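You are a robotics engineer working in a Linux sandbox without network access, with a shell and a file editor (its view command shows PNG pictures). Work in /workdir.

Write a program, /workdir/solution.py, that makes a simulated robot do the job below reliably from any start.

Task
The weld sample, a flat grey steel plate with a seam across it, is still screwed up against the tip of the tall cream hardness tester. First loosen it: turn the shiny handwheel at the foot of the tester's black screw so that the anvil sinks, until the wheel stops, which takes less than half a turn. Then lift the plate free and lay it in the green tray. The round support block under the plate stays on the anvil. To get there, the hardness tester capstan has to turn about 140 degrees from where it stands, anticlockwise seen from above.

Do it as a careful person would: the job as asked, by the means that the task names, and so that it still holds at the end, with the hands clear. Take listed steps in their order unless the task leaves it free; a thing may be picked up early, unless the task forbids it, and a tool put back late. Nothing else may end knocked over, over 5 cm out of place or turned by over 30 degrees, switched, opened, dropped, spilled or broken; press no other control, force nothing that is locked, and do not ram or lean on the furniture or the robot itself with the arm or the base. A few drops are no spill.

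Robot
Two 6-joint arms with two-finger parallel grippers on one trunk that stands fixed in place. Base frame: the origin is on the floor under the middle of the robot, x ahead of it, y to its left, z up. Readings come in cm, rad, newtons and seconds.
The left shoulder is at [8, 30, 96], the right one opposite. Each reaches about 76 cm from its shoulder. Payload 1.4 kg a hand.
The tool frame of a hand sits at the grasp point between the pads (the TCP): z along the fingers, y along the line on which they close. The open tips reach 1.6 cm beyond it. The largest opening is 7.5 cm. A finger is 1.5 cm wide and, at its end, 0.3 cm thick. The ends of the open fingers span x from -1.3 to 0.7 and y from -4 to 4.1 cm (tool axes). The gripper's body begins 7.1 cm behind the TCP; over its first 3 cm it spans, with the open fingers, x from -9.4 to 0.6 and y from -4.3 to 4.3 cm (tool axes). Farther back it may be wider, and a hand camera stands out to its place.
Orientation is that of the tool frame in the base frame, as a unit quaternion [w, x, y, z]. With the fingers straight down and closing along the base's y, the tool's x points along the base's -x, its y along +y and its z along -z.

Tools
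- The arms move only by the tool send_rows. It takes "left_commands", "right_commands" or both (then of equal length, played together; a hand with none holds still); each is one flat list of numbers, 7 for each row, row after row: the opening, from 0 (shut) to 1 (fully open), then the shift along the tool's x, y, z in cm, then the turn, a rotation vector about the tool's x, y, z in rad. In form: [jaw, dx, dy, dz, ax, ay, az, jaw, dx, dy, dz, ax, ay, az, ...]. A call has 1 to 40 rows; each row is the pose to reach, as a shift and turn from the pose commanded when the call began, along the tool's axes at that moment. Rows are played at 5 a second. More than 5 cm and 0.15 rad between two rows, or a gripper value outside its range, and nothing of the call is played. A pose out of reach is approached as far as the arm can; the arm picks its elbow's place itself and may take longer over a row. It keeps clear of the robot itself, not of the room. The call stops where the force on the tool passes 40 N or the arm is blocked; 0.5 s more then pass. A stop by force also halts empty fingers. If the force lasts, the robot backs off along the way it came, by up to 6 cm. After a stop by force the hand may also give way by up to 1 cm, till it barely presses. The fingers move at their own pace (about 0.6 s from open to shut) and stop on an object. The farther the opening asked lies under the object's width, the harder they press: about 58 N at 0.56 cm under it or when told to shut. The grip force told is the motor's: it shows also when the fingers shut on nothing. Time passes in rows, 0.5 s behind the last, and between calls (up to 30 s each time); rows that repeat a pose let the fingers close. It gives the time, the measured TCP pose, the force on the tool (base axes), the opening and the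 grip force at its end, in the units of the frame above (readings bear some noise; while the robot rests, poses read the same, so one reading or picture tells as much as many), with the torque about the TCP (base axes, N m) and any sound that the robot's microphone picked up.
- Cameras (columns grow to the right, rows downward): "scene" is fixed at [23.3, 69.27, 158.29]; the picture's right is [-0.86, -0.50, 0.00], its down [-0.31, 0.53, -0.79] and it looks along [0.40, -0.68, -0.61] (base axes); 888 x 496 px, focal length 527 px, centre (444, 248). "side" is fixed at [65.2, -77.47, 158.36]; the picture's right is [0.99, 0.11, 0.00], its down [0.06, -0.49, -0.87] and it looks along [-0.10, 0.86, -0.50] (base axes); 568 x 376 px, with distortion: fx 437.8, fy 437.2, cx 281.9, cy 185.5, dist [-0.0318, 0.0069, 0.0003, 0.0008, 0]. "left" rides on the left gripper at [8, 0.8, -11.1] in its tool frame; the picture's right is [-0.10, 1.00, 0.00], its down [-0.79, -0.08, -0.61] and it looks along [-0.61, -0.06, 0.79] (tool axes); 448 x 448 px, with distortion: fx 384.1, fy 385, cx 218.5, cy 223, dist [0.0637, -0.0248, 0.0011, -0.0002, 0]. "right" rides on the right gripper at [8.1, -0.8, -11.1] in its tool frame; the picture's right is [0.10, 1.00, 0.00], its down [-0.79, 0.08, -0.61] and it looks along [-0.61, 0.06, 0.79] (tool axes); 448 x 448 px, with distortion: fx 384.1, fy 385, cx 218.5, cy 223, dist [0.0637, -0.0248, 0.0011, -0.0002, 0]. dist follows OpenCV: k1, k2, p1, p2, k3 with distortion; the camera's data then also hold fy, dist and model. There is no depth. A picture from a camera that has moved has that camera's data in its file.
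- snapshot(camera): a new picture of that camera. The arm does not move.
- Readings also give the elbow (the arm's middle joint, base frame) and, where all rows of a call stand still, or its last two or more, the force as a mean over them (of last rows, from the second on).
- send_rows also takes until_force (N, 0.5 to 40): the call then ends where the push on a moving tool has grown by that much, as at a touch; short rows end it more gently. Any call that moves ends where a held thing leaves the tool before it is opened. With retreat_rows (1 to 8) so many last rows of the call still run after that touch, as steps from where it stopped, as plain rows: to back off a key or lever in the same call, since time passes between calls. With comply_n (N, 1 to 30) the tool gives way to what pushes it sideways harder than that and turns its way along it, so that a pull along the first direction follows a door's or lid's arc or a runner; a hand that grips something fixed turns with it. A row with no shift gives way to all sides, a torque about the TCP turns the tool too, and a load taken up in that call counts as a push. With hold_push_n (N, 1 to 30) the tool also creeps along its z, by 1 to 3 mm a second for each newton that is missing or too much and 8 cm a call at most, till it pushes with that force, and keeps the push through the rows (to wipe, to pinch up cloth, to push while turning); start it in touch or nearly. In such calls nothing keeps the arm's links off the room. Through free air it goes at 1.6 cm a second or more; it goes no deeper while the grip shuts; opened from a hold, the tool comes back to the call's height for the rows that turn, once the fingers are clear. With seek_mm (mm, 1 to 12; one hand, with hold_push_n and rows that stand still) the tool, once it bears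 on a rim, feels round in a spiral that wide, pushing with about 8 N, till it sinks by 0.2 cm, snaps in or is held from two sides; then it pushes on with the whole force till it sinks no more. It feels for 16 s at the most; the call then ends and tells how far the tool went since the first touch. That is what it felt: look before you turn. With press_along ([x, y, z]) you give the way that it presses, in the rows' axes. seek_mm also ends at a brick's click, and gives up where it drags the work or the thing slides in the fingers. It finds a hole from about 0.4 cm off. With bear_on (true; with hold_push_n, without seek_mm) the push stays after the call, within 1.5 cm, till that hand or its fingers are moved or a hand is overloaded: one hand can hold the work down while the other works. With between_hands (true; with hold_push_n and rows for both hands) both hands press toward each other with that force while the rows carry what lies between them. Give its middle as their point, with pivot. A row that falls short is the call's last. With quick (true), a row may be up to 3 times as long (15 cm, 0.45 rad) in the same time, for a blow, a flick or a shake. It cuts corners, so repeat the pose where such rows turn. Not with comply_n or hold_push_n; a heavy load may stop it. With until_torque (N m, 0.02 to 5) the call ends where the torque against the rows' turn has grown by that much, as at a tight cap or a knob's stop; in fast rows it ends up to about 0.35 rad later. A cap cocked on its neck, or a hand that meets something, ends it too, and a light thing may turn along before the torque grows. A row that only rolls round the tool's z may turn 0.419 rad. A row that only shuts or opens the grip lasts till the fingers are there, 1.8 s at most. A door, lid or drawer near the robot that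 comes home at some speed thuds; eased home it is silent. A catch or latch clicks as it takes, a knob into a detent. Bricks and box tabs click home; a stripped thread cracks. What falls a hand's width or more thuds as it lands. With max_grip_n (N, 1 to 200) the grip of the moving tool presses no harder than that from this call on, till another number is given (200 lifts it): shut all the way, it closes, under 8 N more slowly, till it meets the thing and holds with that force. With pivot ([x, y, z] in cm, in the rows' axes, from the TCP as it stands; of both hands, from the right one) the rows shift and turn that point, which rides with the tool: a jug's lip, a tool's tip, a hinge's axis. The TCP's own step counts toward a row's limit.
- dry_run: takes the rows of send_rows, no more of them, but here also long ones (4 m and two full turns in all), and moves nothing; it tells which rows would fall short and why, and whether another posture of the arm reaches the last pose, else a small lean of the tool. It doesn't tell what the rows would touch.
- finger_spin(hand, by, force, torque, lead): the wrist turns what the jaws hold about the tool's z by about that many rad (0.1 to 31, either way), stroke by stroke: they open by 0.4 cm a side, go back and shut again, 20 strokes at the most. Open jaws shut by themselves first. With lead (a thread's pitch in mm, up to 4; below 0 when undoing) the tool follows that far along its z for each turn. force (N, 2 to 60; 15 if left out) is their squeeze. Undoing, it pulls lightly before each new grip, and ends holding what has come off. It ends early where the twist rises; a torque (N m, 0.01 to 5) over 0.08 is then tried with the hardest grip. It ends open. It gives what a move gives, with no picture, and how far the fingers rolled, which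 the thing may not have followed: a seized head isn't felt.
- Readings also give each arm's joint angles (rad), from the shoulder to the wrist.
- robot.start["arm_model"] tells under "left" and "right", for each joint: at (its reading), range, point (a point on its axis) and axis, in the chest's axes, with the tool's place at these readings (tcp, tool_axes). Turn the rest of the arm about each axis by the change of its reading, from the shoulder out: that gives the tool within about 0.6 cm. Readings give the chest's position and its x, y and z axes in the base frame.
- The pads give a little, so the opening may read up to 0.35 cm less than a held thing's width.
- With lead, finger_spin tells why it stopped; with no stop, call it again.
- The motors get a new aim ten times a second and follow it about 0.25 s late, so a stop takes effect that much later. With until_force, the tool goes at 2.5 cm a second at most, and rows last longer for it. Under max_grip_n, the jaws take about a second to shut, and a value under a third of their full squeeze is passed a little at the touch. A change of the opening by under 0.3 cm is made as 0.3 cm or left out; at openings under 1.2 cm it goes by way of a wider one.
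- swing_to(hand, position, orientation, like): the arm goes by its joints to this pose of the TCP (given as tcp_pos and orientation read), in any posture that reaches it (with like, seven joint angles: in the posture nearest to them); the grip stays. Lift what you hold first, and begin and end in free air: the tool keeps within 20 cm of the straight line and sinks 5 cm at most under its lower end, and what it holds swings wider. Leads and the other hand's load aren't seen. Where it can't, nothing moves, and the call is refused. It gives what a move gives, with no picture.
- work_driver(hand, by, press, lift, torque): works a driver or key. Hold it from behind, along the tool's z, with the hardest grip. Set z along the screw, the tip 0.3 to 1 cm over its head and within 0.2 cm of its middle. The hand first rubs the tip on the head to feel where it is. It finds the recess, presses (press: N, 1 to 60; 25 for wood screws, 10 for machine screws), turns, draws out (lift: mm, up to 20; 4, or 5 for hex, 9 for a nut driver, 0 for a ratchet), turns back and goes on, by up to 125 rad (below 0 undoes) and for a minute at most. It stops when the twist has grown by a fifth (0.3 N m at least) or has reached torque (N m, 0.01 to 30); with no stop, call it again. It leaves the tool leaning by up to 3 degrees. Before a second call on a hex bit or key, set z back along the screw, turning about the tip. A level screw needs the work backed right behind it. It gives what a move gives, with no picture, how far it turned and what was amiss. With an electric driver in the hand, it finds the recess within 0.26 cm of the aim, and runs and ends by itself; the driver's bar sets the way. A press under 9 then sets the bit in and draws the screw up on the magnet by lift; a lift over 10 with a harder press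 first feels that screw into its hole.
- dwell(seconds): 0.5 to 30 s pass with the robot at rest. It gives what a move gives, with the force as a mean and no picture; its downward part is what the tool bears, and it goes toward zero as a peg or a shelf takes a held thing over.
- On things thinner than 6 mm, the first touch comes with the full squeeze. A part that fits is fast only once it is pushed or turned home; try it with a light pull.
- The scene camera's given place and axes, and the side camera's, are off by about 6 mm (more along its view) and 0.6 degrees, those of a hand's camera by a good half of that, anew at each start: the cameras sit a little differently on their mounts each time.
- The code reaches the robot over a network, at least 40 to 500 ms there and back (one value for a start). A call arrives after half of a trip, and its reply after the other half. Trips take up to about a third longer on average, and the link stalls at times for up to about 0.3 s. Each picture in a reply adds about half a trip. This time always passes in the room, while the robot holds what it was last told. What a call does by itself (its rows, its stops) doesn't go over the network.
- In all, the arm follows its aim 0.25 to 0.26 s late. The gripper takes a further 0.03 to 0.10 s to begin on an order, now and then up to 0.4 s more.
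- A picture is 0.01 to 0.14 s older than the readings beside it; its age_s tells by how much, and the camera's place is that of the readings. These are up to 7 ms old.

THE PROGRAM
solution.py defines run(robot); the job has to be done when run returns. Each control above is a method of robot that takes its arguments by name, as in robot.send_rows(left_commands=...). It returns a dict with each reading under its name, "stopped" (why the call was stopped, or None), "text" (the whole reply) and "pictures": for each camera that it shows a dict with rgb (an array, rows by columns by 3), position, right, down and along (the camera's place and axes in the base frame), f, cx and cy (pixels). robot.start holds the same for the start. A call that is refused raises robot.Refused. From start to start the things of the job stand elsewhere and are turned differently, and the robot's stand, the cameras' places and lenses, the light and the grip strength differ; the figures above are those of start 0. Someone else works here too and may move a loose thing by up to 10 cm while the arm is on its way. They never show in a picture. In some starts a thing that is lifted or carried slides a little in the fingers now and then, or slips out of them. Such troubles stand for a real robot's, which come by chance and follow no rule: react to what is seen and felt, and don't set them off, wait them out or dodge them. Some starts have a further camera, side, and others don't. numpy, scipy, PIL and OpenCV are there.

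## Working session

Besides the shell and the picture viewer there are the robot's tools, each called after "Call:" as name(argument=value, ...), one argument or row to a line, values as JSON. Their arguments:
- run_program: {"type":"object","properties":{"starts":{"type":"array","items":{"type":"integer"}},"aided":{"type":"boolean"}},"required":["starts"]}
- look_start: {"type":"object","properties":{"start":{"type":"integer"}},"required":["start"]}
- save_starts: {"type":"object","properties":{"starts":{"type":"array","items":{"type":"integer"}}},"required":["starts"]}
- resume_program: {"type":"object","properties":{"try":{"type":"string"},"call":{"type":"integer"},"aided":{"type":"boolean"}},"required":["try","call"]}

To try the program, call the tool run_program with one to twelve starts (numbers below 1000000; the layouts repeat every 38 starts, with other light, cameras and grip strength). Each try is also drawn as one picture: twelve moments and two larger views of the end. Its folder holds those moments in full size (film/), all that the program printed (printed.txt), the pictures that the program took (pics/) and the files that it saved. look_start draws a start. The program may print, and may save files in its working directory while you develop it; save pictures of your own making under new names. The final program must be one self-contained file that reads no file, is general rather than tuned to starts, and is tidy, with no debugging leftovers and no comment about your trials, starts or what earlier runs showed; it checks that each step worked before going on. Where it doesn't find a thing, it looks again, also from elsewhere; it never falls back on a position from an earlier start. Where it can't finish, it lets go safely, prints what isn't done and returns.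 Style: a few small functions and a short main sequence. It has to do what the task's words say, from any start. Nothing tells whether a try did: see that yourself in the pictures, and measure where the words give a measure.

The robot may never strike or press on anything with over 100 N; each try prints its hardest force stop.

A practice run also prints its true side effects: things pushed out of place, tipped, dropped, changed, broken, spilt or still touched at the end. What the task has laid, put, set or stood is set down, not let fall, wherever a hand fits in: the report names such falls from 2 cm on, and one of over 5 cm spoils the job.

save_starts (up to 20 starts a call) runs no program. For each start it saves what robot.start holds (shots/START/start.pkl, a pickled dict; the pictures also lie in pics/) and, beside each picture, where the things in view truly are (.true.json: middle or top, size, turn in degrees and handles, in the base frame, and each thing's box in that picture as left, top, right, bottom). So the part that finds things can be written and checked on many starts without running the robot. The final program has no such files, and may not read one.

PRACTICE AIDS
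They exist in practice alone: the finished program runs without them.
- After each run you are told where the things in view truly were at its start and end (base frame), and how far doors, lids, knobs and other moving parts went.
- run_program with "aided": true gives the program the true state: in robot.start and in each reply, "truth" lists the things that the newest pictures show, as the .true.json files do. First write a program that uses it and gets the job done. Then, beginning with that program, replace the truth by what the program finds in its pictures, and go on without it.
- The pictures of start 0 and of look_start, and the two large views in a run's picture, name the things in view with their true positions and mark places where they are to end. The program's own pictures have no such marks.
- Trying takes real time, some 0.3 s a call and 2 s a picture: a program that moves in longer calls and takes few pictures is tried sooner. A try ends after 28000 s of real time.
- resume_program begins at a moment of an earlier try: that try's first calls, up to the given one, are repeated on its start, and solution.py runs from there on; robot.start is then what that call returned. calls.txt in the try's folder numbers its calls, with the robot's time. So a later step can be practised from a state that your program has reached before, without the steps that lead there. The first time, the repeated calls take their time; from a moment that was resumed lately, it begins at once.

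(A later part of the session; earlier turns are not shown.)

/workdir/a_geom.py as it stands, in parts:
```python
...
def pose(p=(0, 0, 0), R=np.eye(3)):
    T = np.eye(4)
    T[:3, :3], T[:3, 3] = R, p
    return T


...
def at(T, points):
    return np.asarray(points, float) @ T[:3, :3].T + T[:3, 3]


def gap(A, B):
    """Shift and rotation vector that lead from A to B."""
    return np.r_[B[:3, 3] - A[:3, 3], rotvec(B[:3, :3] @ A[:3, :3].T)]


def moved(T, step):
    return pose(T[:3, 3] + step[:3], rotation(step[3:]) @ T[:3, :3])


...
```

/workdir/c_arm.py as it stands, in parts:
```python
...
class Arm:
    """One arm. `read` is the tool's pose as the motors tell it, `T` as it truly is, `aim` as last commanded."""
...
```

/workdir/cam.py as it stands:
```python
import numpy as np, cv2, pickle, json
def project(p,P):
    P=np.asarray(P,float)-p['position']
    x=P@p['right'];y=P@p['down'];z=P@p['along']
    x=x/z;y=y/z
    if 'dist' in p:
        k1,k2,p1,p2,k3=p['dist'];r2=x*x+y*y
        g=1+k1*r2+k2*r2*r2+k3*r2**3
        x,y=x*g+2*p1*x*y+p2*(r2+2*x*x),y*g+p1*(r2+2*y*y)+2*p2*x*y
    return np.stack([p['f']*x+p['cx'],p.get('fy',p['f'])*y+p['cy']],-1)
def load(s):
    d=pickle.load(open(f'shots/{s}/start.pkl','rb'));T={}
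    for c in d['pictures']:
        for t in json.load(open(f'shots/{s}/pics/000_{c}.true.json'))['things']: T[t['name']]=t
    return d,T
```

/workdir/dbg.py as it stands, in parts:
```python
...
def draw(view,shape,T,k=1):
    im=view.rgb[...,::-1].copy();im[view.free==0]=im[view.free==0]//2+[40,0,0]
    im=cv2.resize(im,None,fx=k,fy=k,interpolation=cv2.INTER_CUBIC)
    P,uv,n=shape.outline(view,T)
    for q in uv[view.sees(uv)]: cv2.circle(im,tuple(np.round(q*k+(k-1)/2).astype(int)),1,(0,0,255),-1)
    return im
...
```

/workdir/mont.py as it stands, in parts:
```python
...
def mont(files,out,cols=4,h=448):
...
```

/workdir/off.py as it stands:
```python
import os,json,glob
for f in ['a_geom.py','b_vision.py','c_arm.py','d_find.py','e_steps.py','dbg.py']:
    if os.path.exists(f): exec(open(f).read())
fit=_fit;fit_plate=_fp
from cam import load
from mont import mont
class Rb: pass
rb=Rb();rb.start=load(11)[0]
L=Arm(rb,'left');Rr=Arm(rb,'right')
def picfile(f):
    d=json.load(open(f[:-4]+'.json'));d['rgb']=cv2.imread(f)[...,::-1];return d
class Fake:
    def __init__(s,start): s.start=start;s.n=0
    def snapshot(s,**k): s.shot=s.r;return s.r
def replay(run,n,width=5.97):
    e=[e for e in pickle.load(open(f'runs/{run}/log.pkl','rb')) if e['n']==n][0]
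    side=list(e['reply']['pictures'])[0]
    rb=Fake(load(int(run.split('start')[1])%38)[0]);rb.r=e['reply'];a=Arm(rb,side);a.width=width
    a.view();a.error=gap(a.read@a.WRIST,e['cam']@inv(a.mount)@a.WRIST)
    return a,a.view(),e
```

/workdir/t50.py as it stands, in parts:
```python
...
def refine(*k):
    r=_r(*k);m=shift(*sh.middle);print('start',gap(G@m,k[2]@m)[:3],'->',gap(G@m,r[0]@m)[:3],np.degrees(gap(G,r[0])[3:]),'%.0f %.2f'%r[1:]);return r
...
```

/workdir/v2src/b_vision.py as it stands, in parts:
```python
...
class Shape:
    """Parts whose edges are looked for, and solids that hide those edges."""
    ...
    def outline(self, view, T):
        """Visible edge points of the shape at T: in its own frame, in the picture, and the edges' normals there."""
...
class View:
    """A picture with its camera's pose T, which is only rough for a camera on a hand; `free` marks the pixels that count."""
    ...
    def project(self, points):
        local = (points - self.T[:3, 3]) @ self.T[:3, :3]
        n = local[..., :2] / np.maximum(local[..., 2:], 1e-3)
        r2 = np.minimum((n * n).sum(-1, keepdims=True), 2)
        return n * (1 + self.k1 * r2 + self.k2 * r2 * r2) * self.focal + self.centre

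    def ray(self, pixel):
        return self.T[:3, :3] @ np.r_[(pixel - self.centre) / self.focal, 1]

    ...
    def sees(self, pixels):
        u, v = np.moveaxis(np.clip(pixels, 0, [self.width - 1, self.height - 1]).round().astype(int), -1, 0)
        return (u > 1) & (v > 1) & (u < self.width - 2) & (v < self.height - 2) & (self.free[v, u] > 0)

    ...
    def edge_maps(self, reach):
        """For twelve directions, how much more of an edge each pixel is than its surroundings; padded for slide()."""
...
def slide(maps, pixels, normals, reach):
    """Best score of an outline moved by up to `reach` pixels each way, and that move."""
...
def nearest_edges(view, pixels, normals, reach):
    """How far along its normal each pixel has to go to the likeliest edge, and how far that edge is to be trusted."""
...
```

View /workdir/m.png

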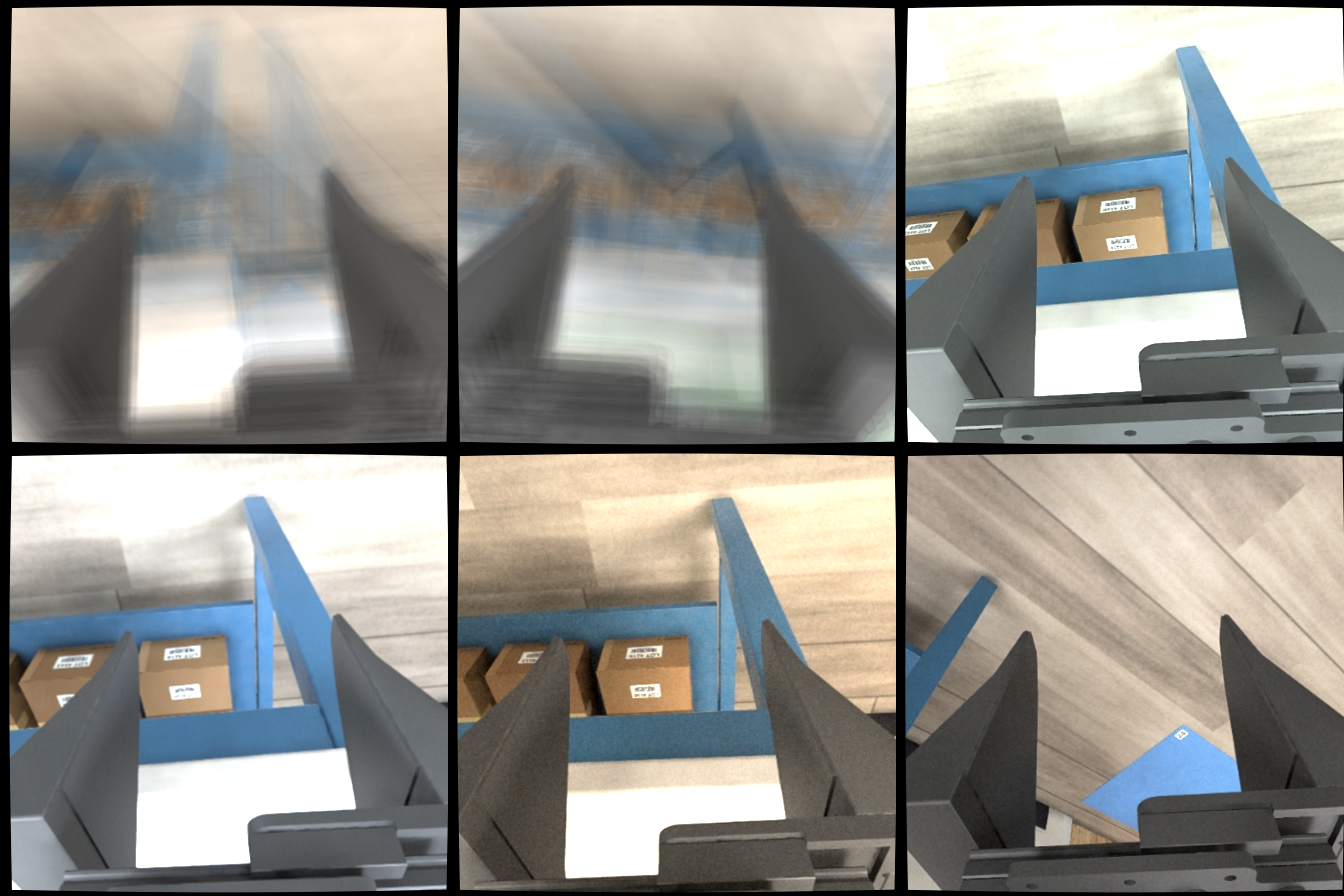

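```bash
cd /workdir && cat > t51.py <<'E'
exec(open('off.py').read())
np.set_printoptions(precision=2,suppress=True,linewidth=200)
from scipy.optimize import least_squares
S=list(range(26))+[60,98,136,174]
V=[]
for side in ('left','right'):
    for s in S:
        d=load(s)[0];rb.start=d;A=Arm(rb,side);v=View(d['pictures'][side]);v.T=A.mount;V.append((side,s,v,A.width))
im=pickle.load(open('v/fing.pkl','rb'))['left'][22];M=V[22][2].T
def back(u,axis,val):
    r=M[:3,:3]@np.r_[(np.array(u)-223.5)/384,1];return M[:3,3]+r*(val-M[axis,3])/r[axis]
for u in [(133,184),(139,195),(141,215),(141,300),(140,380)]: print('in -',back(u,1,-3.75))
for u in [(329,168),(325,180),(326,195),(336,280),(345,345)]: print('in +',back(u,1,3.75))
for u in [(129,186),(116,210),(100,243),(75,275),(20,335),(333,169),(350,195),(367,220),(400,250),(445,283)]: print('out',back(u,0,0.3))
cv2.imwrite('m.png',cv2.resize(cv2.convertScaleAbs(im[140:400,:,::-1],alpha=1.6),None,fx=3,fy=3,interpolation=cv2.INTER_CUBIC))
E
python3 t51.py
```

```text
in - [ 0.12 -3.75  2.3 ]
in - [-0.67 -3.75  2.67]
in - [-1.39 -3.75  2.2 ]
in - [-3.55 -3.75 -0.71]
in - [-5.25 -3.75 -3.2 ]
in + [1.11 3.75 0.55]
in + [0.36 3.75 0.99]
in + [-0.09  3.75  0.68]
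in + [-2.18  3.75 -1.62]
in + [-3.49  3.75 -3.38]
out [ 0.3  -3.78  1.86]
out [ 0.3  -3.94  0.24]
out [ 0.3  -4.06 -1.6 ]
out [ 0.3  -4.46 -3.02]
out [ 0.3  -5.26 -5.09]
out [0.3  4.23 1.83]
out [ 0.3   4.4  -0.01]
out [ 0.3   4.56 -1.47]
out [ 0.3   5.05 -2.95]
out [ 0.3   5.7  -4.29]
```

```bash
cd /workdir && cat > t52.py <<'E'
exec(open('off.py').read())
np.set_printoptions(precision=2,suppress=True,linewidth=200)
S=list(range(26))+[60,98,136,174]
V=[]
for side in ('left','right'):
    for s in S:
        d=load(s)[0];rb.start=d;A=Arm(rb,side);v=View(d['pictures'][side]);v.T=A.mount;V.append((side,s,v,v.edge_maps(25)))
def corners(p):
    inner=[(p[0],3.75,-3),(p[1],3.75,0.6),(p[2],3.75,p[3])];outer=[(p[2],p[4],p[3]),(0.4,p[5],-1.5),(0.4,p[6],-3),(0.4,p[7],-4.7)]
    return inner,outer
class Lines:
    def __init__(s,p,n=8):
        o=[]
        for run_ in corners(p):
            for a,b in zip(run_,run_[1:]):
                a,b=np.array(a),np.array(b);o.append(np.c_[a+np.outer((np.arange(n)+.5)/n,b-a),np.tile((b-a)/norm(b-a),(n,1))])
        o=np.vstack(o);s.e=np.vstack([o,o*[1,-1,1,1,-1,1]])
    def edges(s,eye): return s.e
sh=lambda p:Shape([Lines(p)],[],(0,0,0))
p=np.array([-4.3,-1.0,0.4,1.8,4.0,4.3,4.75,5.5]);I=np.eye(4)
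def cal(v,maps,S_):
    _,px,n=S_.outline(v,I);sc,mv=slide(maps,px,n,25);spot=v.project(np.zeros(3))
    d=(v.ray(spot+mv)-v.ray(spot))*12.5
    return refine(v,S_,pose(d),I,[.3,.3,.3,.007,.007,.007])
for it in range(8):
    S_=sh(p);R=[cal(v,m,S_) for _,_,v,m in V];G=np.array([gap(I,r[0]) for r in R]);print(p,'share %.2f min %.2f'%(np.mean([r[2] for r in R]),min(r[2] for r in R)),'mean',G.mean(0)[:3],'sd',G.std(0)[:3])
    mean=G.mean(0)*[1,0,1,0,0,0];H=np.eye(len(p))*.5;g=np.zeros(len(p))
    for (_,_,v,_),r in zip(V,R):
        T=moved(r[0],-mean);_,px,n=S_.outline(v,T);miss,tr=nearest_edges(v,px,n,5);tr=tr*v.sees(px)/(1+(miss/2)**2)
        J=np.stack([((sh(p+d).outline(v,T)[1]-px)*n).sum(1)/1e-3 for d in np.eye(len(p))*1e-3],1)
        H+=J.T@(J*tr[:,None]);g+=J.T@(tr*miss)
    p=p+np.linalg.solve(H,g)
print('left',G[:30].mean(0)[:3],'right',G[30:].mean(0)[:3]);print(np.sort(G[:,1]));print(np.sort([r[2] for r in R]))
mont([draw(V[i][2],S_,R[i][0],2)[280:800] for i in (0,9,22,31,45,int(np.argmin([r[2] for r in R])))],'m.png',3,520)
E
python3 t52.py
```

```text
[-4.3  -1.    0.4   1.8   4.    4.3   4.75  5.5 ] share 0.35 min 0.16 mean [0.42 0.   0.2 ] sd [0.22 0.21 0.11]
[-4.1  -1.09  0.53  1.88  3.96  4.33  4.74  5.51] share 0.32 min 0.07 mean [ 0.41 -0.    0.2 ] sd [0.22 0.22 0.11]
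[-3.91 -1.16  0.72  1.99  3.84  4.39  4.72  5.52] share 0.28 min 0.05 mean [ 0.34 -0.    0.16] sd [0.26 0.21 0.12]
[-3.76 -1.18  0.89  2.09  3.67  4.46  4.68  5.54] share 0.25 min 0.07 mean [0.19 0.   0.11] sd [0.25 0.21 0.11]
[-3.61 -1.21  0.88  2.08  3.66  4.47  4.72  5.55] share 0.26 min 0.06 mean [0.21 0.   0.13] sd [0.27 0.22 0.12]
[-3.53 -1.21  0.77  2.    3.69  4.49  4.75  5.54] share 0.30 min 0.12 mean [0.18 0.01 0.12] sd [0.28 0.23 0.11]
[-3.5  -1.22  0.71  1.96  3.73  4.48  4.84  5.51] share 0.29 min 0.10 mean [0.27 0.01 0.14] sd [0.26 0.22 0.1 ]
[-3.48 -1.21  0.71  1.99  3.69  4.54  4.88  5.49] share 0.31 min 0.14 mean [0.16 0.02 0.11] sd [0.25 0.24 0.08]
left [0.16 0.03 0.1 ] right [0.17 0.01 0.11]
[-0.66 -0.43 -0.42 -0.37 -0.36 -0.3  -0.3  -0.28 -0.27 -0.27 -0.26 -0.24 -0.22 -0.17 -0.15 -0.15 -0.13 -0.08 -0.08 -0.05 -0.04 -0.02 -0.01 -0.01 -0.01 -0.    0.01  0.03  0.04  0.04  0.05  0.06  0.06
  0.07  0.08  0.12  0.13  0.13  0.14  0.14  0.15  0.16  0.16  0.17  0.18  0.21  0.22  0.25  0.27  0.27  0.27  0.28  0.29  0.3   0.32  0.32  0.36  0.36  0.42  0.44]
[0.14 0.16 0.18 0.2  0.21 0.21 0.22 0.23 0.23 0.24 0.24 0.25 0.25 0.26 0.27 0.27 0.27 0.28 0.28 0.28 0.28 0.29 0.29 0.29 0.29 0.3  0.3  0.3  0.3  0.31 0.31 0.32 0.32 0.32 0.32 0.32 0.33 0.33 0.33
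 0.33 0.33 0.34 0.35 0.35 0.36 0.36 0.37 0.37 0.38 0.39 0.39 0.41 0.41 0.41 0.41 0.43 0.44 0.45 0.46 0.49]
```

View /workdir/m.png

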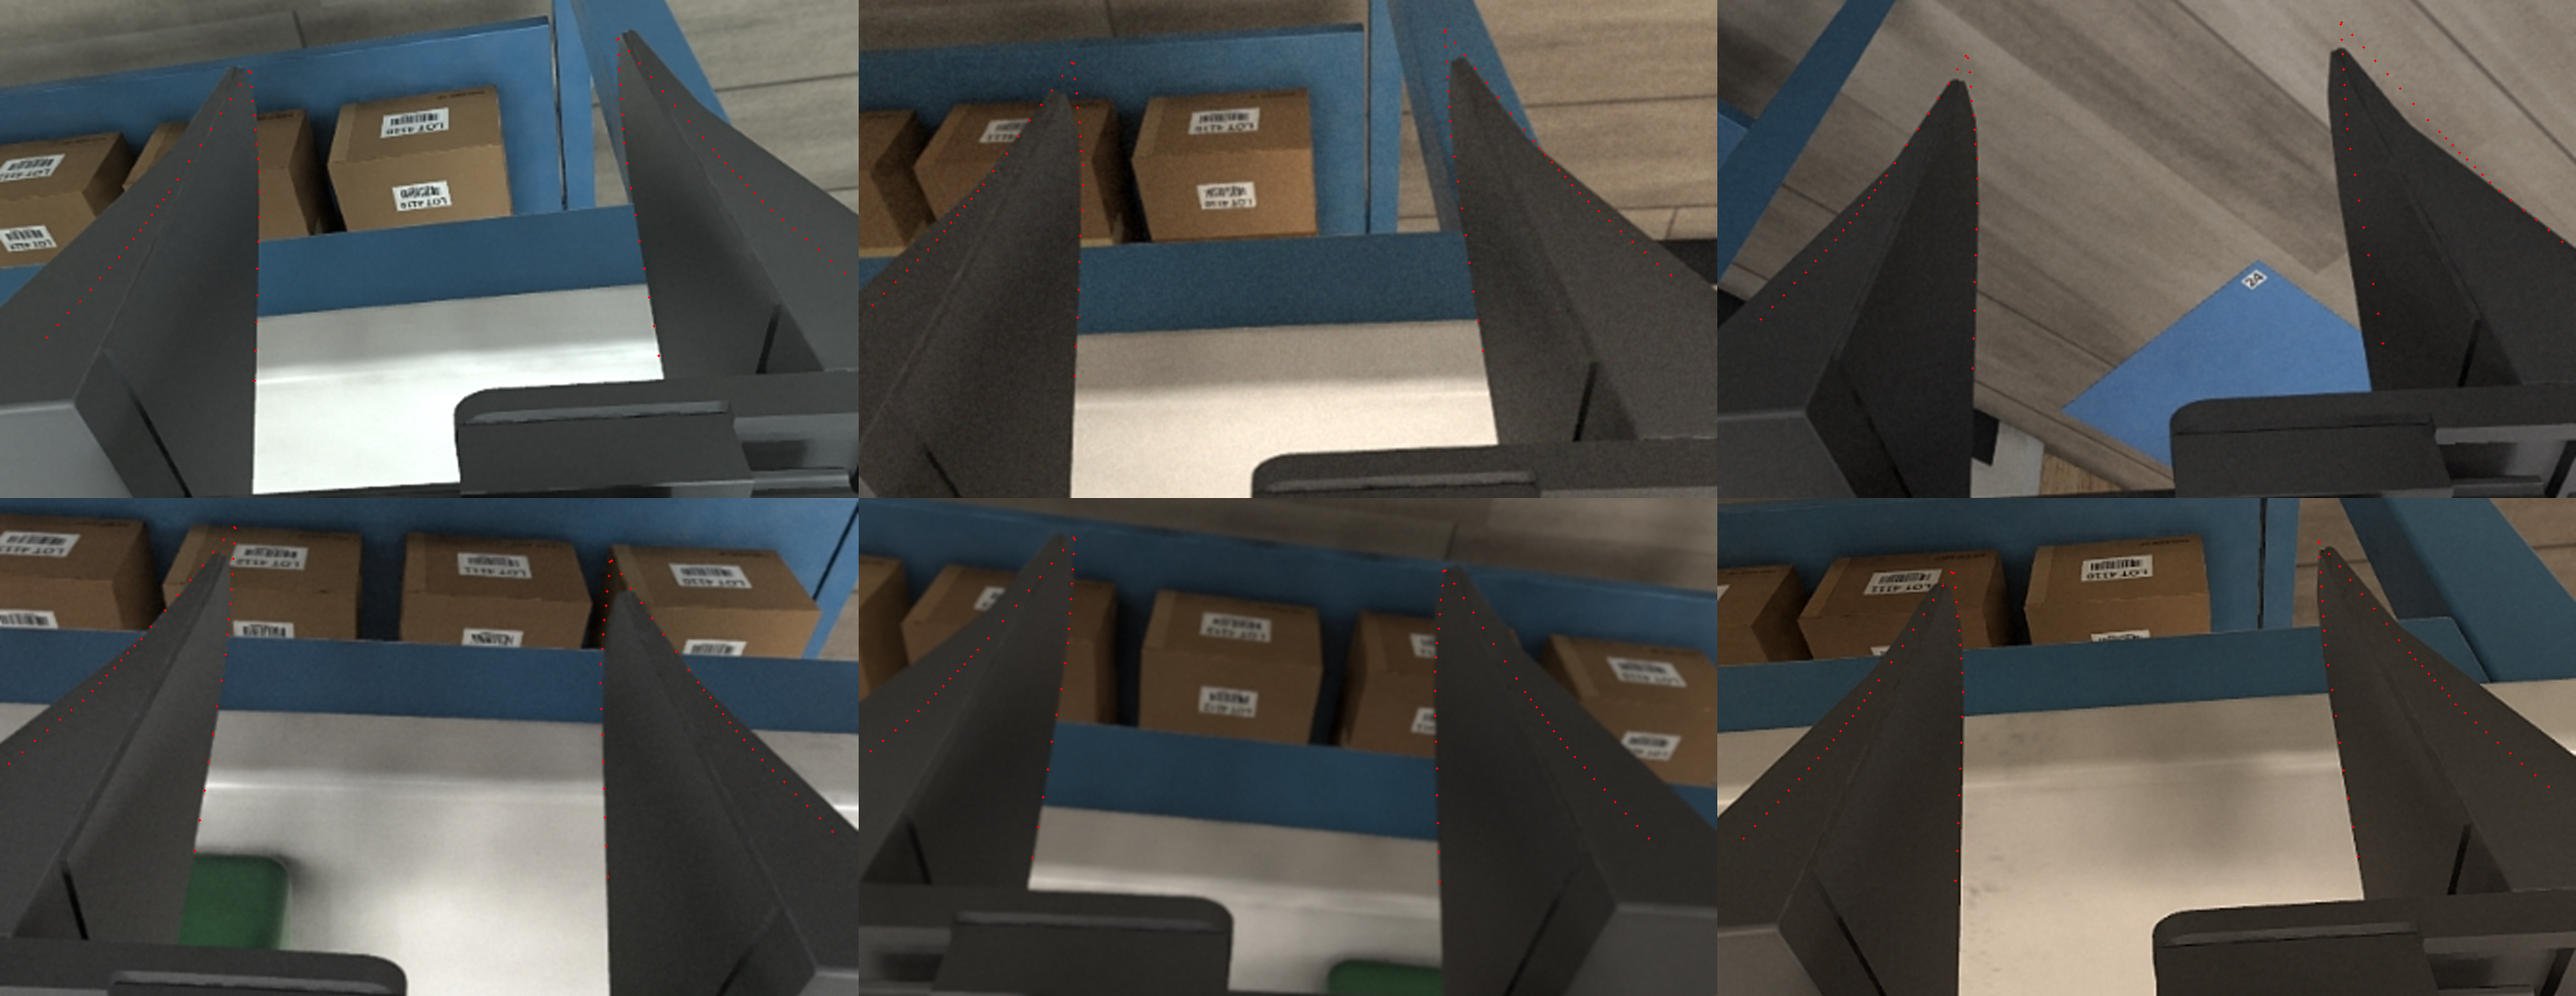

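```bash
cd /workdir && cat > t53.py <<'E'
exec(open('off.py').read())
np.set_printoptions(precision=2,suppress=True,linewidth=200)
from scipy.optimize import least_squares
S=list(range(26))+[60,98,136,174]
V=[]
for side in ('left','right'):
    for s in S:
        d=load(s)[0];rb.start=d;A=Arm(rb,side);v=View(d['pictures'][side]);v.T=A.mount;V.append((side,s,v,v.edge_maps(25)))
v=V[22][2];I=np.eye(4);m=np.array([1,-1,1])
pairs=[((129.8,182.3),(321.3,166)),((123,181.7),(328,166)),((135.5,201.6),(318.7,187)),((91.7,227),(362,205.7))]
def pts(p): return np.array([(p[0],3.75,p[1]),(p[0],p[2],p[1]),(p[3],3.75,p[4]),(p[5],p[6],p[7]),(p[8],3.75,-3),(p[9],p[10],-4)])
def res(x):
    P=pts(x);T=moved(I,x[11:]);o=[x[11:]/[.1,.3,.1,.006,.006,.006],[(x[9]-x[5])/.3]]
    for k,(a,b) in enumerate(pairs): o+=[v.project(at(T,P[k]*m))-a,v.project(at(T,P[k]))-b]
    for i,j,a,b in ((2,4,(133.4,359),(341,343.5)),(3,5,(1.4,319),(447,265))):
        for s_,u in ((m,a),(1,b)):
            q=v.project(at(T,(P[i]+np.outer(np.linspace(0,1.6,400),P[j]-P[i]))*s_));k=norm(q-u,axis=1).argmin();k=min(k,398);d=q[k+1]-q[k]
            o+=[[(d[0]*(u-q[k])[1]-d[1]*(u-q[k])[0])/norm(d)]]
    return np.concatenate(o)
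r=least_squares(res,np.r_[.4,1.7,4,-1,1.5,.4,4.4,-1,-4.3,.4,5.5,np.zeros(6)]);print(r.x,r.fun);p=r.x[:11]
class Lines:
    def __init__(s,p):
        P=pts(p);o=[]
        for i,j,n in ((4,2,16),(2,0,5),(0,1,2),(1,3,8),(3,5,12)):
            a,b=P[i],P[j];o.append(np.c_[a+np.outer((np.arange(n)+.5)/n,b-a),np.tile((b-a)/norm(b-a),(n,1))])
        o=np.vstack(o);s.e=np.vstack([o,o*[1,-1,1,1,-1,1]])
    def edges(s,eye): return s.e
sh=lambda p:Shape([Lines(p)],[],(0,0,0))
def cal(v,maps,S_):
    _,px,n=S_.outline(v,I);sc,mv=slide(maps,px,n,25);spot=v.project(np.zeros(3))
    d=(v.ray(spot+mv)-v.ray(spot))*12.5
    return refine(v,S_,pose(d),I,[.3,.3,.3,.007,.007,.007])
for it in range(7):
    S_=sh(p);R=[cal(v,m_,S_) for _,_,v,m_ in V];G=np.array([gap(I,r[0]) for r in R]);print(p,'share %.2f min %.2f'%(np.mean([r[2] for r in R]),min(r[2] for r in R)),'mean',G.mean(0)[:3],'sd',G.std(0)[:3])
    mean=G.mean(0)*[1,0,1,0,0,0];H=np.eye(len(p))*50;g=np.zeros(len(p))
    for (_,_,v,_),r in zip(V,R):
        T=r[0];_,px,n=S_.outline(v,T);miss,tr=nearest_edges(v,px,n,4);tr=tr*v.sees(px)/(1+(miss/1.5)**2)
        J=np.stack([((sh(p+d).outline(v,T)[1]-px)*n).sum(1)/1e-3 for d in np.eye(len(p))*1e-3],1)
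        H+=J.T@(J*tr[:,None]);g+=J.T@(tr*miss)
    p=p+np.linalg.solve(H,g);p[[0,3,5,8,9]]+=mean[0];p[[1,4,7]]+=mean[2]
print(pts(p));print('left',G[:30].mean(0)[:3],'right',G[30:].mean(0)[:3]);print(np.sort(G[:,1]));print(np.sort([r[2] for r in R]))
mont([draw(V[i][2],S_,R[i][0],2)[280:800] for i in (0,9,22,31,45,int(np.argmin([r[2] for r in R])))],'m.png',3,300)
E
python3 t53.py
```

```text
[ 0.34  1.93  4.01 -0.66  2.    0.17  4.62 -0.59 -4.22 -0.16  6.4  -0.    0.23  0.    0.    0.    0.  ] [-0.    0.75  0.04  0.49  0.08  0.27 -1.1  -0.43  0.04 -0.63 -0.21 -0.19  1.18 -0.34 -0.84 -0.03  0.34 -0.12 -0.32  1.   -0.05  1.16 -0.34  0.79  0.99 -1.42 -1.65]
[ 0.34  1.93  4.01 -0.66  2.    0.17  4.62 -0.59 -4.22 -0.16  6.4 ] share 0.58 min 0.26 mean [ 0.1   0.   -0.07] sd [0.23 0.23 0.17]
[ 0.45  1.84  4.03 -0.64  1.82  0.26  4.64 -0.7  -4.07  0.07  6.26] share 0.65 min 0.31 mean [ 0.04  0.01 -0.08] sd [0.24 0.24 0.19]
[ 0.5   1.71  4.03 -0.68  1.65  0.31  4.63 -0.79 -3.99  0.17  6.17] share 0.72 min 0.32 mean [ 0.02  0.   -0.08] sd [0.25 0.24 0.22]
[ 0.54  1.59  4.02 -0.71  1.52  0.39  4.6  -0.92 -3.93  0.26  6.08] share 0.76 min 0.29 mean [ 0.01  0.01 -0.05] sd [0.25 0.24 0.24]
[ 0.56  1.53  4.02 -0.72  1.47  0.48  4.56 -1.04 -3.88  0.34  5.98] share 0.78 min 0.31 mean [ 0.    0.   -0.02] sd [0.25 0.24 0.23]
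[ 0.57  1.51  4.02 -0.74  1.45  0.53  4.53 -1.11 -3.84  0.4   5.89] share 0.79 min 0.32 mean [ 0.   -0.   -0.01] sd [0.25 0.24 0.24]
[ 0.57  1.5   4.02 -0.74  1.44  0.56  4.51 -1.15 -3.81  0.46  5.83] share 0.80 min 0.31 mean [-0.  0.  0.] sd [0.25 0.24 0.24]
[[ 0.57  3.75  1.51]
 [ 0.57  4.02  1.51]
 [-0.75  3.75  1.43]
 [ 0.59  4.49 -1.18]
 [-3.8   3.75 -3.  ]
 [ 0.5   5.77 -4.  ]]
left [-0.01  0.04 -0.05] right [ 0.01 -0.03  0.06]
[-0.78 -0.45 -0.43 -0.4  -0.37 -0.37 -0.36 -0.28 -0.28 -0.27 -0.21 -0.19 -0.18 -0.16 -0.16 -0.15 -0.15 -0.12 -0.09 -0.06 -0.05 -0.03 -0.02 -0.01 -0.   -0.    0.02  0.02  0.04  0.05  0.05  0.05  0.06
  0.07  0.07  0.07  0.07  0.11  0.12  0.13  0.14  0.15  0.16  0.16  0.18  0.18  0.18  0.19  0.2   0.24  0.26  0.27  0.28  0.29  0.3   0.32  0.32  0.32  0.33  0.39]
[0.31 0.32 0.36 0.48 0.5  0.5  0.52 0.56 0.59 0.63 0.71 0.73 0.73 0.73 0.77 0.77 0.8  0.8  0.8  0.8  0.81 0.82 0.82 0.83 0.84 0.84 0.84 0.84 0.85 0.85 0.86 0.86 0.86 0.86 0.86 0.87 0.88 0.88 0.88
 0.88 0.89 0.89 0.9  0.91 0.91 0.91 0.91 0.91 0.91 0.91 0.92 0.92 0.92 0.93 0.94 0.94 0.95 0.95 0.95 0.96]
```

View /workdir/m.png

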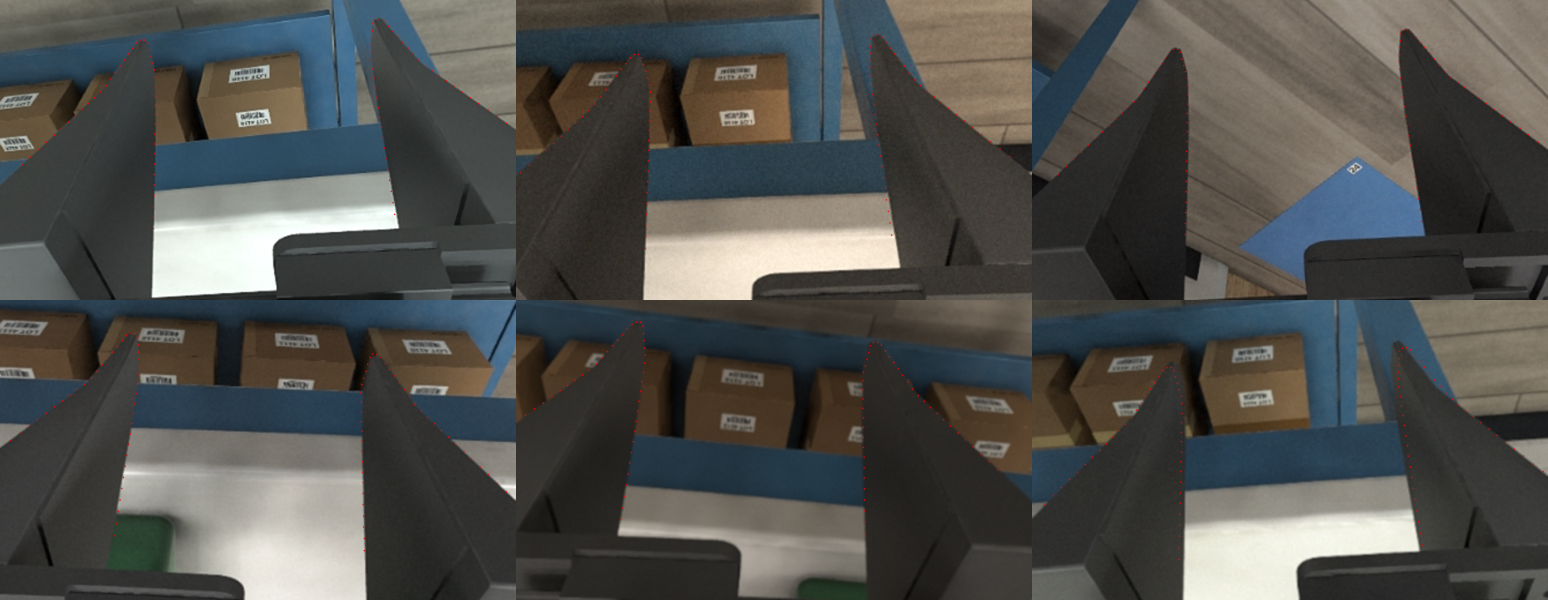

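```bash
cd /workdir && cat build.sh && wc -l a_geom.py b_vision.py c_arm.py d_find.py e_steps.py && cat a_geom.py b_vision.py
```

```text
#!/bin/bash
cat a_geom.py b_vision.py c_arm.py $(ls d_find.py e_steps.py 2>/dev/null) "$@" > solution.py
   89 a_geom.py
  224 b_vision.py
  161 c_arm.py
  186 d_find.py
  402 e_steps.py
 1062 total
"""Loosen the hardness tester's handwheel, take out the weld sample and lay it in the green tray.

The nearer hand turns the wheel by its peg and draws the plate out with level fingers, which alone reach that far.
Level fingers do not fit into the tray, so the plate is set down on the bench and taken again from above.
The joints are soft and have play: before each touch the hand's camera measures where the hand truly is.
Lengths are in cm, poses are 4x4 matrices in the base frame; yaw, pitch, roll and peg angles are in degrees.
"""
from collections import namedtuple
from copy import copy
from functools import partial
from itertools import chain, product

import cv2
import numpy as np
from numpy.linalg import inv, norm
from scipy.spatial.transform import Rotation

BENCH = 86.0            # height of the bench top
TURN = 140              # turn of the wheel down to its stop
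SINK = 0.39             # the anvil sinks by this much over that turn
PEG_RADIUS = 5.5        # distance of the wheel's peg from the screw's axis
PLATE_WEIGHT = 8.1      # N
PLATE_WIDTH = 6.0
FULL_OPENING = 7.5


class Unfinished(Exception):
    """A step did not work and cannot be made up for."""


# ---------------------------------------------------------------- poses

def rotation(vector):
    return cv2.Rodrigues(np.asarray(vector, float))[0]


def rotvec(R):
    return Rotation.from_matrix(R).as_rotvec()


def pose(p=(0, 0, 0), R=np.eye(3)):
    T = np.eye(4)
    T[:3, :3], T[:3, 3] = R, p
    return T


def shift(x=0, y=0, z=0):
    return pose((x, y, z))


def along(frame, x=0, y=0, z=0):
    """A shift along the axes of a frame."""
    return pose(frame[:3, :3] @ [x, y, z])


def flat(x, y, z, yaw=0):
    return pose((x, y, z), rotation([0, 0, np.radians(yaw)]))


def tool(p, yaw, pitch, roll=0):
    """Hand at p whose fingers point along yaw, pitch below the horizon."""
    return pose(p, Rotation.from_euler('ZYZ', [yaw, pitch + 90, roll], degrees=True).as_matrix())


def heading(vector):
    return np.degrees(np.arctan2(vector[1], vector[0]))


def at(T, points):
    return np.asarray(points, float) @ T[:3, :3].T + T[:3, 3]


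def gap(A, B):
    """Shift and rotation vector that lead from A to B."""
    return np.r_[B[:3, 3] - A[:3, 3], rotvec(B[:3, :3] @ A[:3, :3].T)]


def moved(T, step):
    return pose(T[:3, 3] + step[:3], rotation(step[3:]) @ T[:3, :3])


def turned_about(point, R):
    return pose(point - R @ point, R)


def line(A, B, step=2.5, turn=0.1):
    g = gap(A, B)
    n = int(max(norm(g[:3]) / step, norm(g[3:]) / turn)) + 1
    return [moved(A, g * k / n) for k in range(1, n + 1)]


# ---------------------------------------------------------------- shapes of the things

def segment(a, b):
    """Points along a straight edge, each with the edge's direction."""
    a, b = np.array(a, float), np.array(b, float)
    n = max(2, int(norm(b - a) / 0.4))
    return np.c_[a + np.outer((np.arange(n) + 0.5) / n, b - a), np.tile((b - a) / norm(b - a), (n, 1))]


class Box:
    def __init__(self, low, high):
        self.low, self.high = np.array(low, float), np.array(high, float)
        self.corners = np.array(list(product(*zip(low, high))), float)
        self.all_edges = np.vstack([segment(a, b) for a, b in product(self.corners, self.corners)
                                    if (a < b).sum() == 1 and (a <= b).all()])

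    def edges(self, eye):
        return self.all_edges

    def hides(self, points, eye):
        rays = points - eye + 1e-9
        a, b = (self.low + 0.03 - eye) / rays, (self.high - 0.03 - eye) / rays
        return np.maximum(np.minimum(a, b).max(1), 0) < np.minimum(np.maximum(a, b).min(1), 1)


class Cylinder:
    def __init__(self, radius, bottom, top, axis=(0, 0), rims=True):
        self.radius, self.bottom, self.top, self.axis, self.rims = radius, bottom, top, np.array(axis, float), rims

    def edges(self, eye):
        to_eye = eye[:2] - self.axis
        a = np.radians(heading(to_eye)) + np.arccos(min(1, self.radius / norm(to_eye))) * np.array([-1, 1])
        found = [segment([*p, self.bottom], [*p, self.top]) for p in self.axis + self.radius * np.c_[np.cos(a), np.sin(a)]]
        a = np.linspace(0, 2 * np.pi, int(14 * self.radius), endpoint=False)
        ring = self.axis + self.radius * np.c_[np.cos(a), np.sin(a)]
        found += [np.c_[ring, z + 0 * a, -np.sin(a), np.cos(a), 0 * a] for z in (self.bottom, self.top) if self.rims]
        return np.vstack(found)

    def hides(self, points, eye):
        rays, e = points - eye + 1e-9, eye[:2] - self.axis
        A, B = (rays[:, :2] ** 2).sum(1), rays[:, :2] @ e
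        root = np.sqrt(np.maximum(B * B - A * (e @ e - (self.radius - 0.03) ** 2), 0))
        a, b = (self.bottom + 0.03 - eye[2]) / rays[:, 2], (self.top - 0.03 - eye[2]) / rays[:, 2]
        enter, leave = np.maximum((-B - root) / A, np.minimum(a, b)), np.minimum((-B + root) / A, np.maximum(a, b))
        return np.maximum(enter, 0) < np.minimum(leave, 1)


class Shape:
    """Parts whose edges are looked for, and solids that hide those edges."""

    def __init__(self, parts, solids, middle):
        self.parts, self.solids, self.middle = parts, solids, middle

    def outline(self, view, T):
        """Visible edge points of the shape at T: in its own frame, in the picture, and the edges' normals there."""
        eye = at(inv(T), view.T[:3, 3])
        edges = np.vstack([part.edges(eye) for part in self.parts])
        for solid in self.solids:
            edges = edges[~solid.hides(edges[:, :3], eye)]
        pixels = view.project(at(T, edges[:, :3]))
        along = view.project(at(T, edges[:, :3] + 0.01 * edges[:, 3:])) - pixels
        return edges[:, :3], pixels, along[:, ::-1] * [-1, 1] / (norm(along, axis=1, keepdims=True) + 1e-9)


def peg_at(angle, z=0):
    return at(flat(0, 0, z, angle), [PEG_RADIUS, 0, 0])


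def peg_shape(angle, bottom=100.8):
    return Cylinder(0.65, bottom, 105.05, peg_at(angle)[:2])


def tester_shape(sink=0.0, angle=None):
    """Wheel, screw, anvil, block, plate and tip, about the screw's axis; heights count from the floor."""
    parts = [Cylinder(7.5, 99, 100.8), Cylinder(1.65, 101.8, 113.4 - sink, rims=False),
             Cylinder(4, 113.4 - sink, 115.4 - sink), Cylinder(3.2, 115.4 - sink, 118.4 - sink),
             Box((-7.7, -3, 118.4 - sink), (3.3, 3, 120 - sink)),
             Cylinder(0.53, 120.8, 123.5, rims=False), Cylinder(2, 123.5, 127.1)]
    parts += [] if angle is None else [peg_shape(angle)]
    return Shape(parts, parts + [Box((-10.2, -10.5, BENCH), (30, 10.5, 98.4)), Box((-6, -8, 127.2), (30, 8, 160))], (0, 0, 112))


SLAB = Box((-5.5, -3, 0), (5.5, 3, 1.6))
PLATE = Shape([SLAB], [SLAB], (0, 0, 0.8))
TRAY = Shape([Box((-7.9, -5.9, 0.1), (7.9, 5.9, 5.9)), Box((-7.45, -5.45, 0.4), (7.45, 5.45, 5.9))],
             [Box((-7.9, -5.9, 0.1), (7.9, 5.9, 0.4)),
              Box((-7.9, -5.9, 0.1), (-7.45, 5.9, 5.9)), Box((7.45, -5.9, 0.1), (7.9, 5.9, 5.9)),
              Box((-7.9, -5.9, 0.1), (7.9, -5.45, 5.9)), Box((-7.9, 5.45, 0.1), (7.9, 5.9, 5.9))], (0, 0, 3))


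# ---------------------------------------------------------------- pictures

class View:
    """A picture with its camera's pose T, which is only rough for a camera on a hand; `free` marks the pixels that count."""

    def __init__(self, picture, on_hand=False):
        self.rgb, self.on_hand = np.ascontiguousarray(picture['rgb']), on_hand
        self.height, self.width = self.rgb.shape[:2]
        self.T = camera_pose(picture)
        self.focal = np.array([picture['f'], picture.get('fy', picture['f'])])
        self.centre = np.array([picture['cx'], picture['cy']]) - 0.5
        self.k1, self.k2 = picture.get('dist', (0, 0))[:2]
        smooth = cv2.GaussianBlur(np.sqrt(self.rgb.astype(np.float32)), (0, 0), 0.9)
        self.slopes = cv2.Sobel(smooth, -1, 1, 0) / 8, cv2.Sobel(smooth, -1, 0, 1) / 8
        self.free = np.ones((self.height, self.width), np.uint8)

    def project(self, points):
        local = (points - self.T[:3, 3]) @ self.T[:3, :3]
        n = local[..., :2] / np.maximum(local[..., 2:], 1e-3)
        r2 = np.minimum((n * n).sum(-1, keepdims=True), 2)
        return n * (1 + self.k1 * r2 + self.k2 * r2 * r2) * self.focal + self.centre

    def ray(self, pixel):
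        return self.T[:3, :3] @ np.r_[(pixel - self.centre) / self.focal, 1]

    def on_level(self, pixel, z):
        ray = self.ray(pixel)
        return self.T[:3, 3] + ray * (z - self.T[2, 3]) / ray[2]

    def silhouette(self, points):
        mask = np.zeros_like(self.free)
        cv2.fillConvexPoly(mask, cv2.convexHull(np.clip(self.project(points), -3000, 3000).round().astype(np.int32)), 1)
        return mask

    def blank(self, points, margin=8):
        self.free[cv2.dilate(self.silhouette(points), np.ones((2 * margin + 1,) * 2, np.uint8)) > 0] = 0

    def only(self, mask):
        view = copy(self)
        view.free = self.free * mask
        return view

    def sees(self, pixels):
        u, v = np.moveaxis(np.clip(pixels, 0, [self.width - 1, self.height - 1]).round().astype(int), -1, 0)
        return (u > 1) & (v > 1) & (u < self.width - 2) & (v < self.height - 2) & (self.free[v, u] > 0)

    def across(self, pixels, normals, offsets):
        """Strength of the edges that run the right way, at offsets along each pixel's normal."""
        spots = (pixels[:, None] + offsets[:, None] * normals[:, None]).astype(np.float32)
        gx, gy = (cv2.remap(slope, spots, None, cv2.INTER_LINEAR) for slope in self.slopes)
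        nx, ny = normals[:, None, :1], normals[:, None, 1:]
        return np.maximum(norm(gx * nx + gy * ny, axis=-1) - norm(gy * nx - gx * ny, axis=-1), 0) * self.sees(spots)

    def edge_maps(self, reach):
        """For twelve directions, how much more of an edge each pixel is than its surroundings; padded for slide()."""
        gx, gy = self.slopes
        maps = []
        for a in np.arange(12) * np.pi / 12:
            c, s = np.cos(a), np.sin(a)
            edge = norm(c * gx + s * gy, axis=-1) - 2 * norm(c * gy - s * gx, axis=-1)
            edge = np.clip(edge / 0.35, 0, 1).astype(np.float32) * self.free
            edge = cv2.GaussianBlur(cv2.dilate(edge, np.ones((3, 3), np.uint8)), (0, 0), 1.5)
            maps.append(np.pad(edge - cv2.blur(edge, (25, 25)), 2 * reach))
        return maps


def camera_pose(picture):
    axes = np.c_[picture['right'], picture['down'], picture['along']]
    return pose(picture['position'], Rotation.from_matrix(axes).as_matrix())


def slide(maps, pixels, normals, reach):
    """Best score of an outline moved by up to `reach` pixels each way, and that move."""
    size = 2 * reach + 1
    scores = np.zeros((size, size), np.float32)
    directions = np.round(np.arctan2(normals[:, 1], normals[:, 0]) / np.pi * 12).astype(int) % 12
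    for (u, v), k in zip(pixels.round().astype(int) + reach, directions):
        if 0 <= u <= maps[k].shape[1] - size and 0 <= v <= maps[k].shape[0] - size:
            scores += maps[k][v:v + size, u:u + size]
    return scores.max(), np.array(np.unravel_index(scores.argmax(), scores.shape))[::-1] - reach


def nearest_edges(view, pixels, normals, reach):
    """How far along its normal each pixel has to go to the likeliest edge, and how far that edge is to be trusted."""
    offsets = np.arange(-reach, reach + 0.1, 0.5)
    edge = view.across(pixels, normals, offsets)
    before, here, after = edge[:, :-2], edge[:, 1:-1], edge[:, 2:]
    peaks = here * ((here >= after) & (here > before))
    best = np.arange(len(pixels)), (np.minimum(peaks, 0.6) * np.exp(-(offsets[1:-1] / reach) ** 2)).argmax(1)
    bend = np.minimum(before - 2 * here + after, -1e-6)
    miss = offsets[1:-1][best[1]] + np.clip(0.25 * (before - after) / bend, -0.5, 0.5)[best]
    return miss, np.clip(peaks[best] / 0.25, 0, 1) ** 2


def refine(view, shape, T, prior, spread):
    """Pull the shape's outline onto the picture's edges. Returns the pose, the points that match, and their share."""
    def nudged(step):
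        return moved(T @ middle, step) @ inv(middle)

    stiffness, middle = np.diag(1 / np.square(spread)), shift(*shape.middle)
    for reach in 10, 8, 6, 4, 3, 3, 2, 2:
        points, pixels, normals = shape.outline(view, T)
        seen = view.sees(pixels)
        points, pixels, normals = points[seen], pixels[seen], normals[seen]
        if len(points) < 15:
            return T, 0, 0
        miss, trust = nearest_edges(view, pixels, normals, reach)
        J = np.stack([((view.project(at(nudged(d), points)) - pixels) * normals).sum(1) / 1e-4 for d in np.eye(6) * 1e-4], 1)
        step, pull = np.zeros(6), stiffness @ gap(T @ middle, prior @ middle)
        for _ in range(4):
            w = 0.3 * trust / (1 + ((miss - J @ step) / (0.25 * reach)) ** 2) ** 2
            step = np.linalg.solve(J.T @ (J * w[:, None]) + stiffness, J.T @ (w * miss) + pull)
        T = nudged(step)
    matched = (trust * (np.abs(miss - J @ step) < 1)).sum()
    return T, matched, matched / len(points)


def fit(view, shape, guesses, reach=80):
    """Pose of a shape in a hand camera's picture, which may be some cm and degrees off. Returns it and the matched share."""
    maps, eye, trials = view.edge_maps(reach), view.T[:3, 3], []
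    for guess, spin, scale in product(guesses, (-0.1, -0.05, 0, 0.05, 0.1), (0.9, 0.95, 1, 1.05, 1.1)):
        sight = at(guess, shape.middle) - eye
        T = pose(sight * (scale - 1)) @ turned_about(eye, rotation(spin * sight / norm(sight))) @ guess
        _, pixels, normals = shape.outline(view, T)
        score, move = slide(maps, pixels, normals, reach)
        if score > 0 and view.sees(pixels + move).any():
            spot = pixels[view.sees(pixels + move)].mean(0)
            a, b = view.ray(spot), view.ray(spot + move)
            trials.append((score, turned_about(eye, rotation(np.cross(a, b) / norm(a) / norm(b))) @ T, guess))
    trials = [(guesses[0], guesses[0])] + [trial[1:] for trial in sorted(trials, key=lambda trial: -trial[0])[:4]]
    T, _, share = max((refine(view, shape, T, guess, [3, 3, 3, 0.06, 0.06, 0.08]) for T, guess in trials), key=lambda r: r[1])
    return T, share
```

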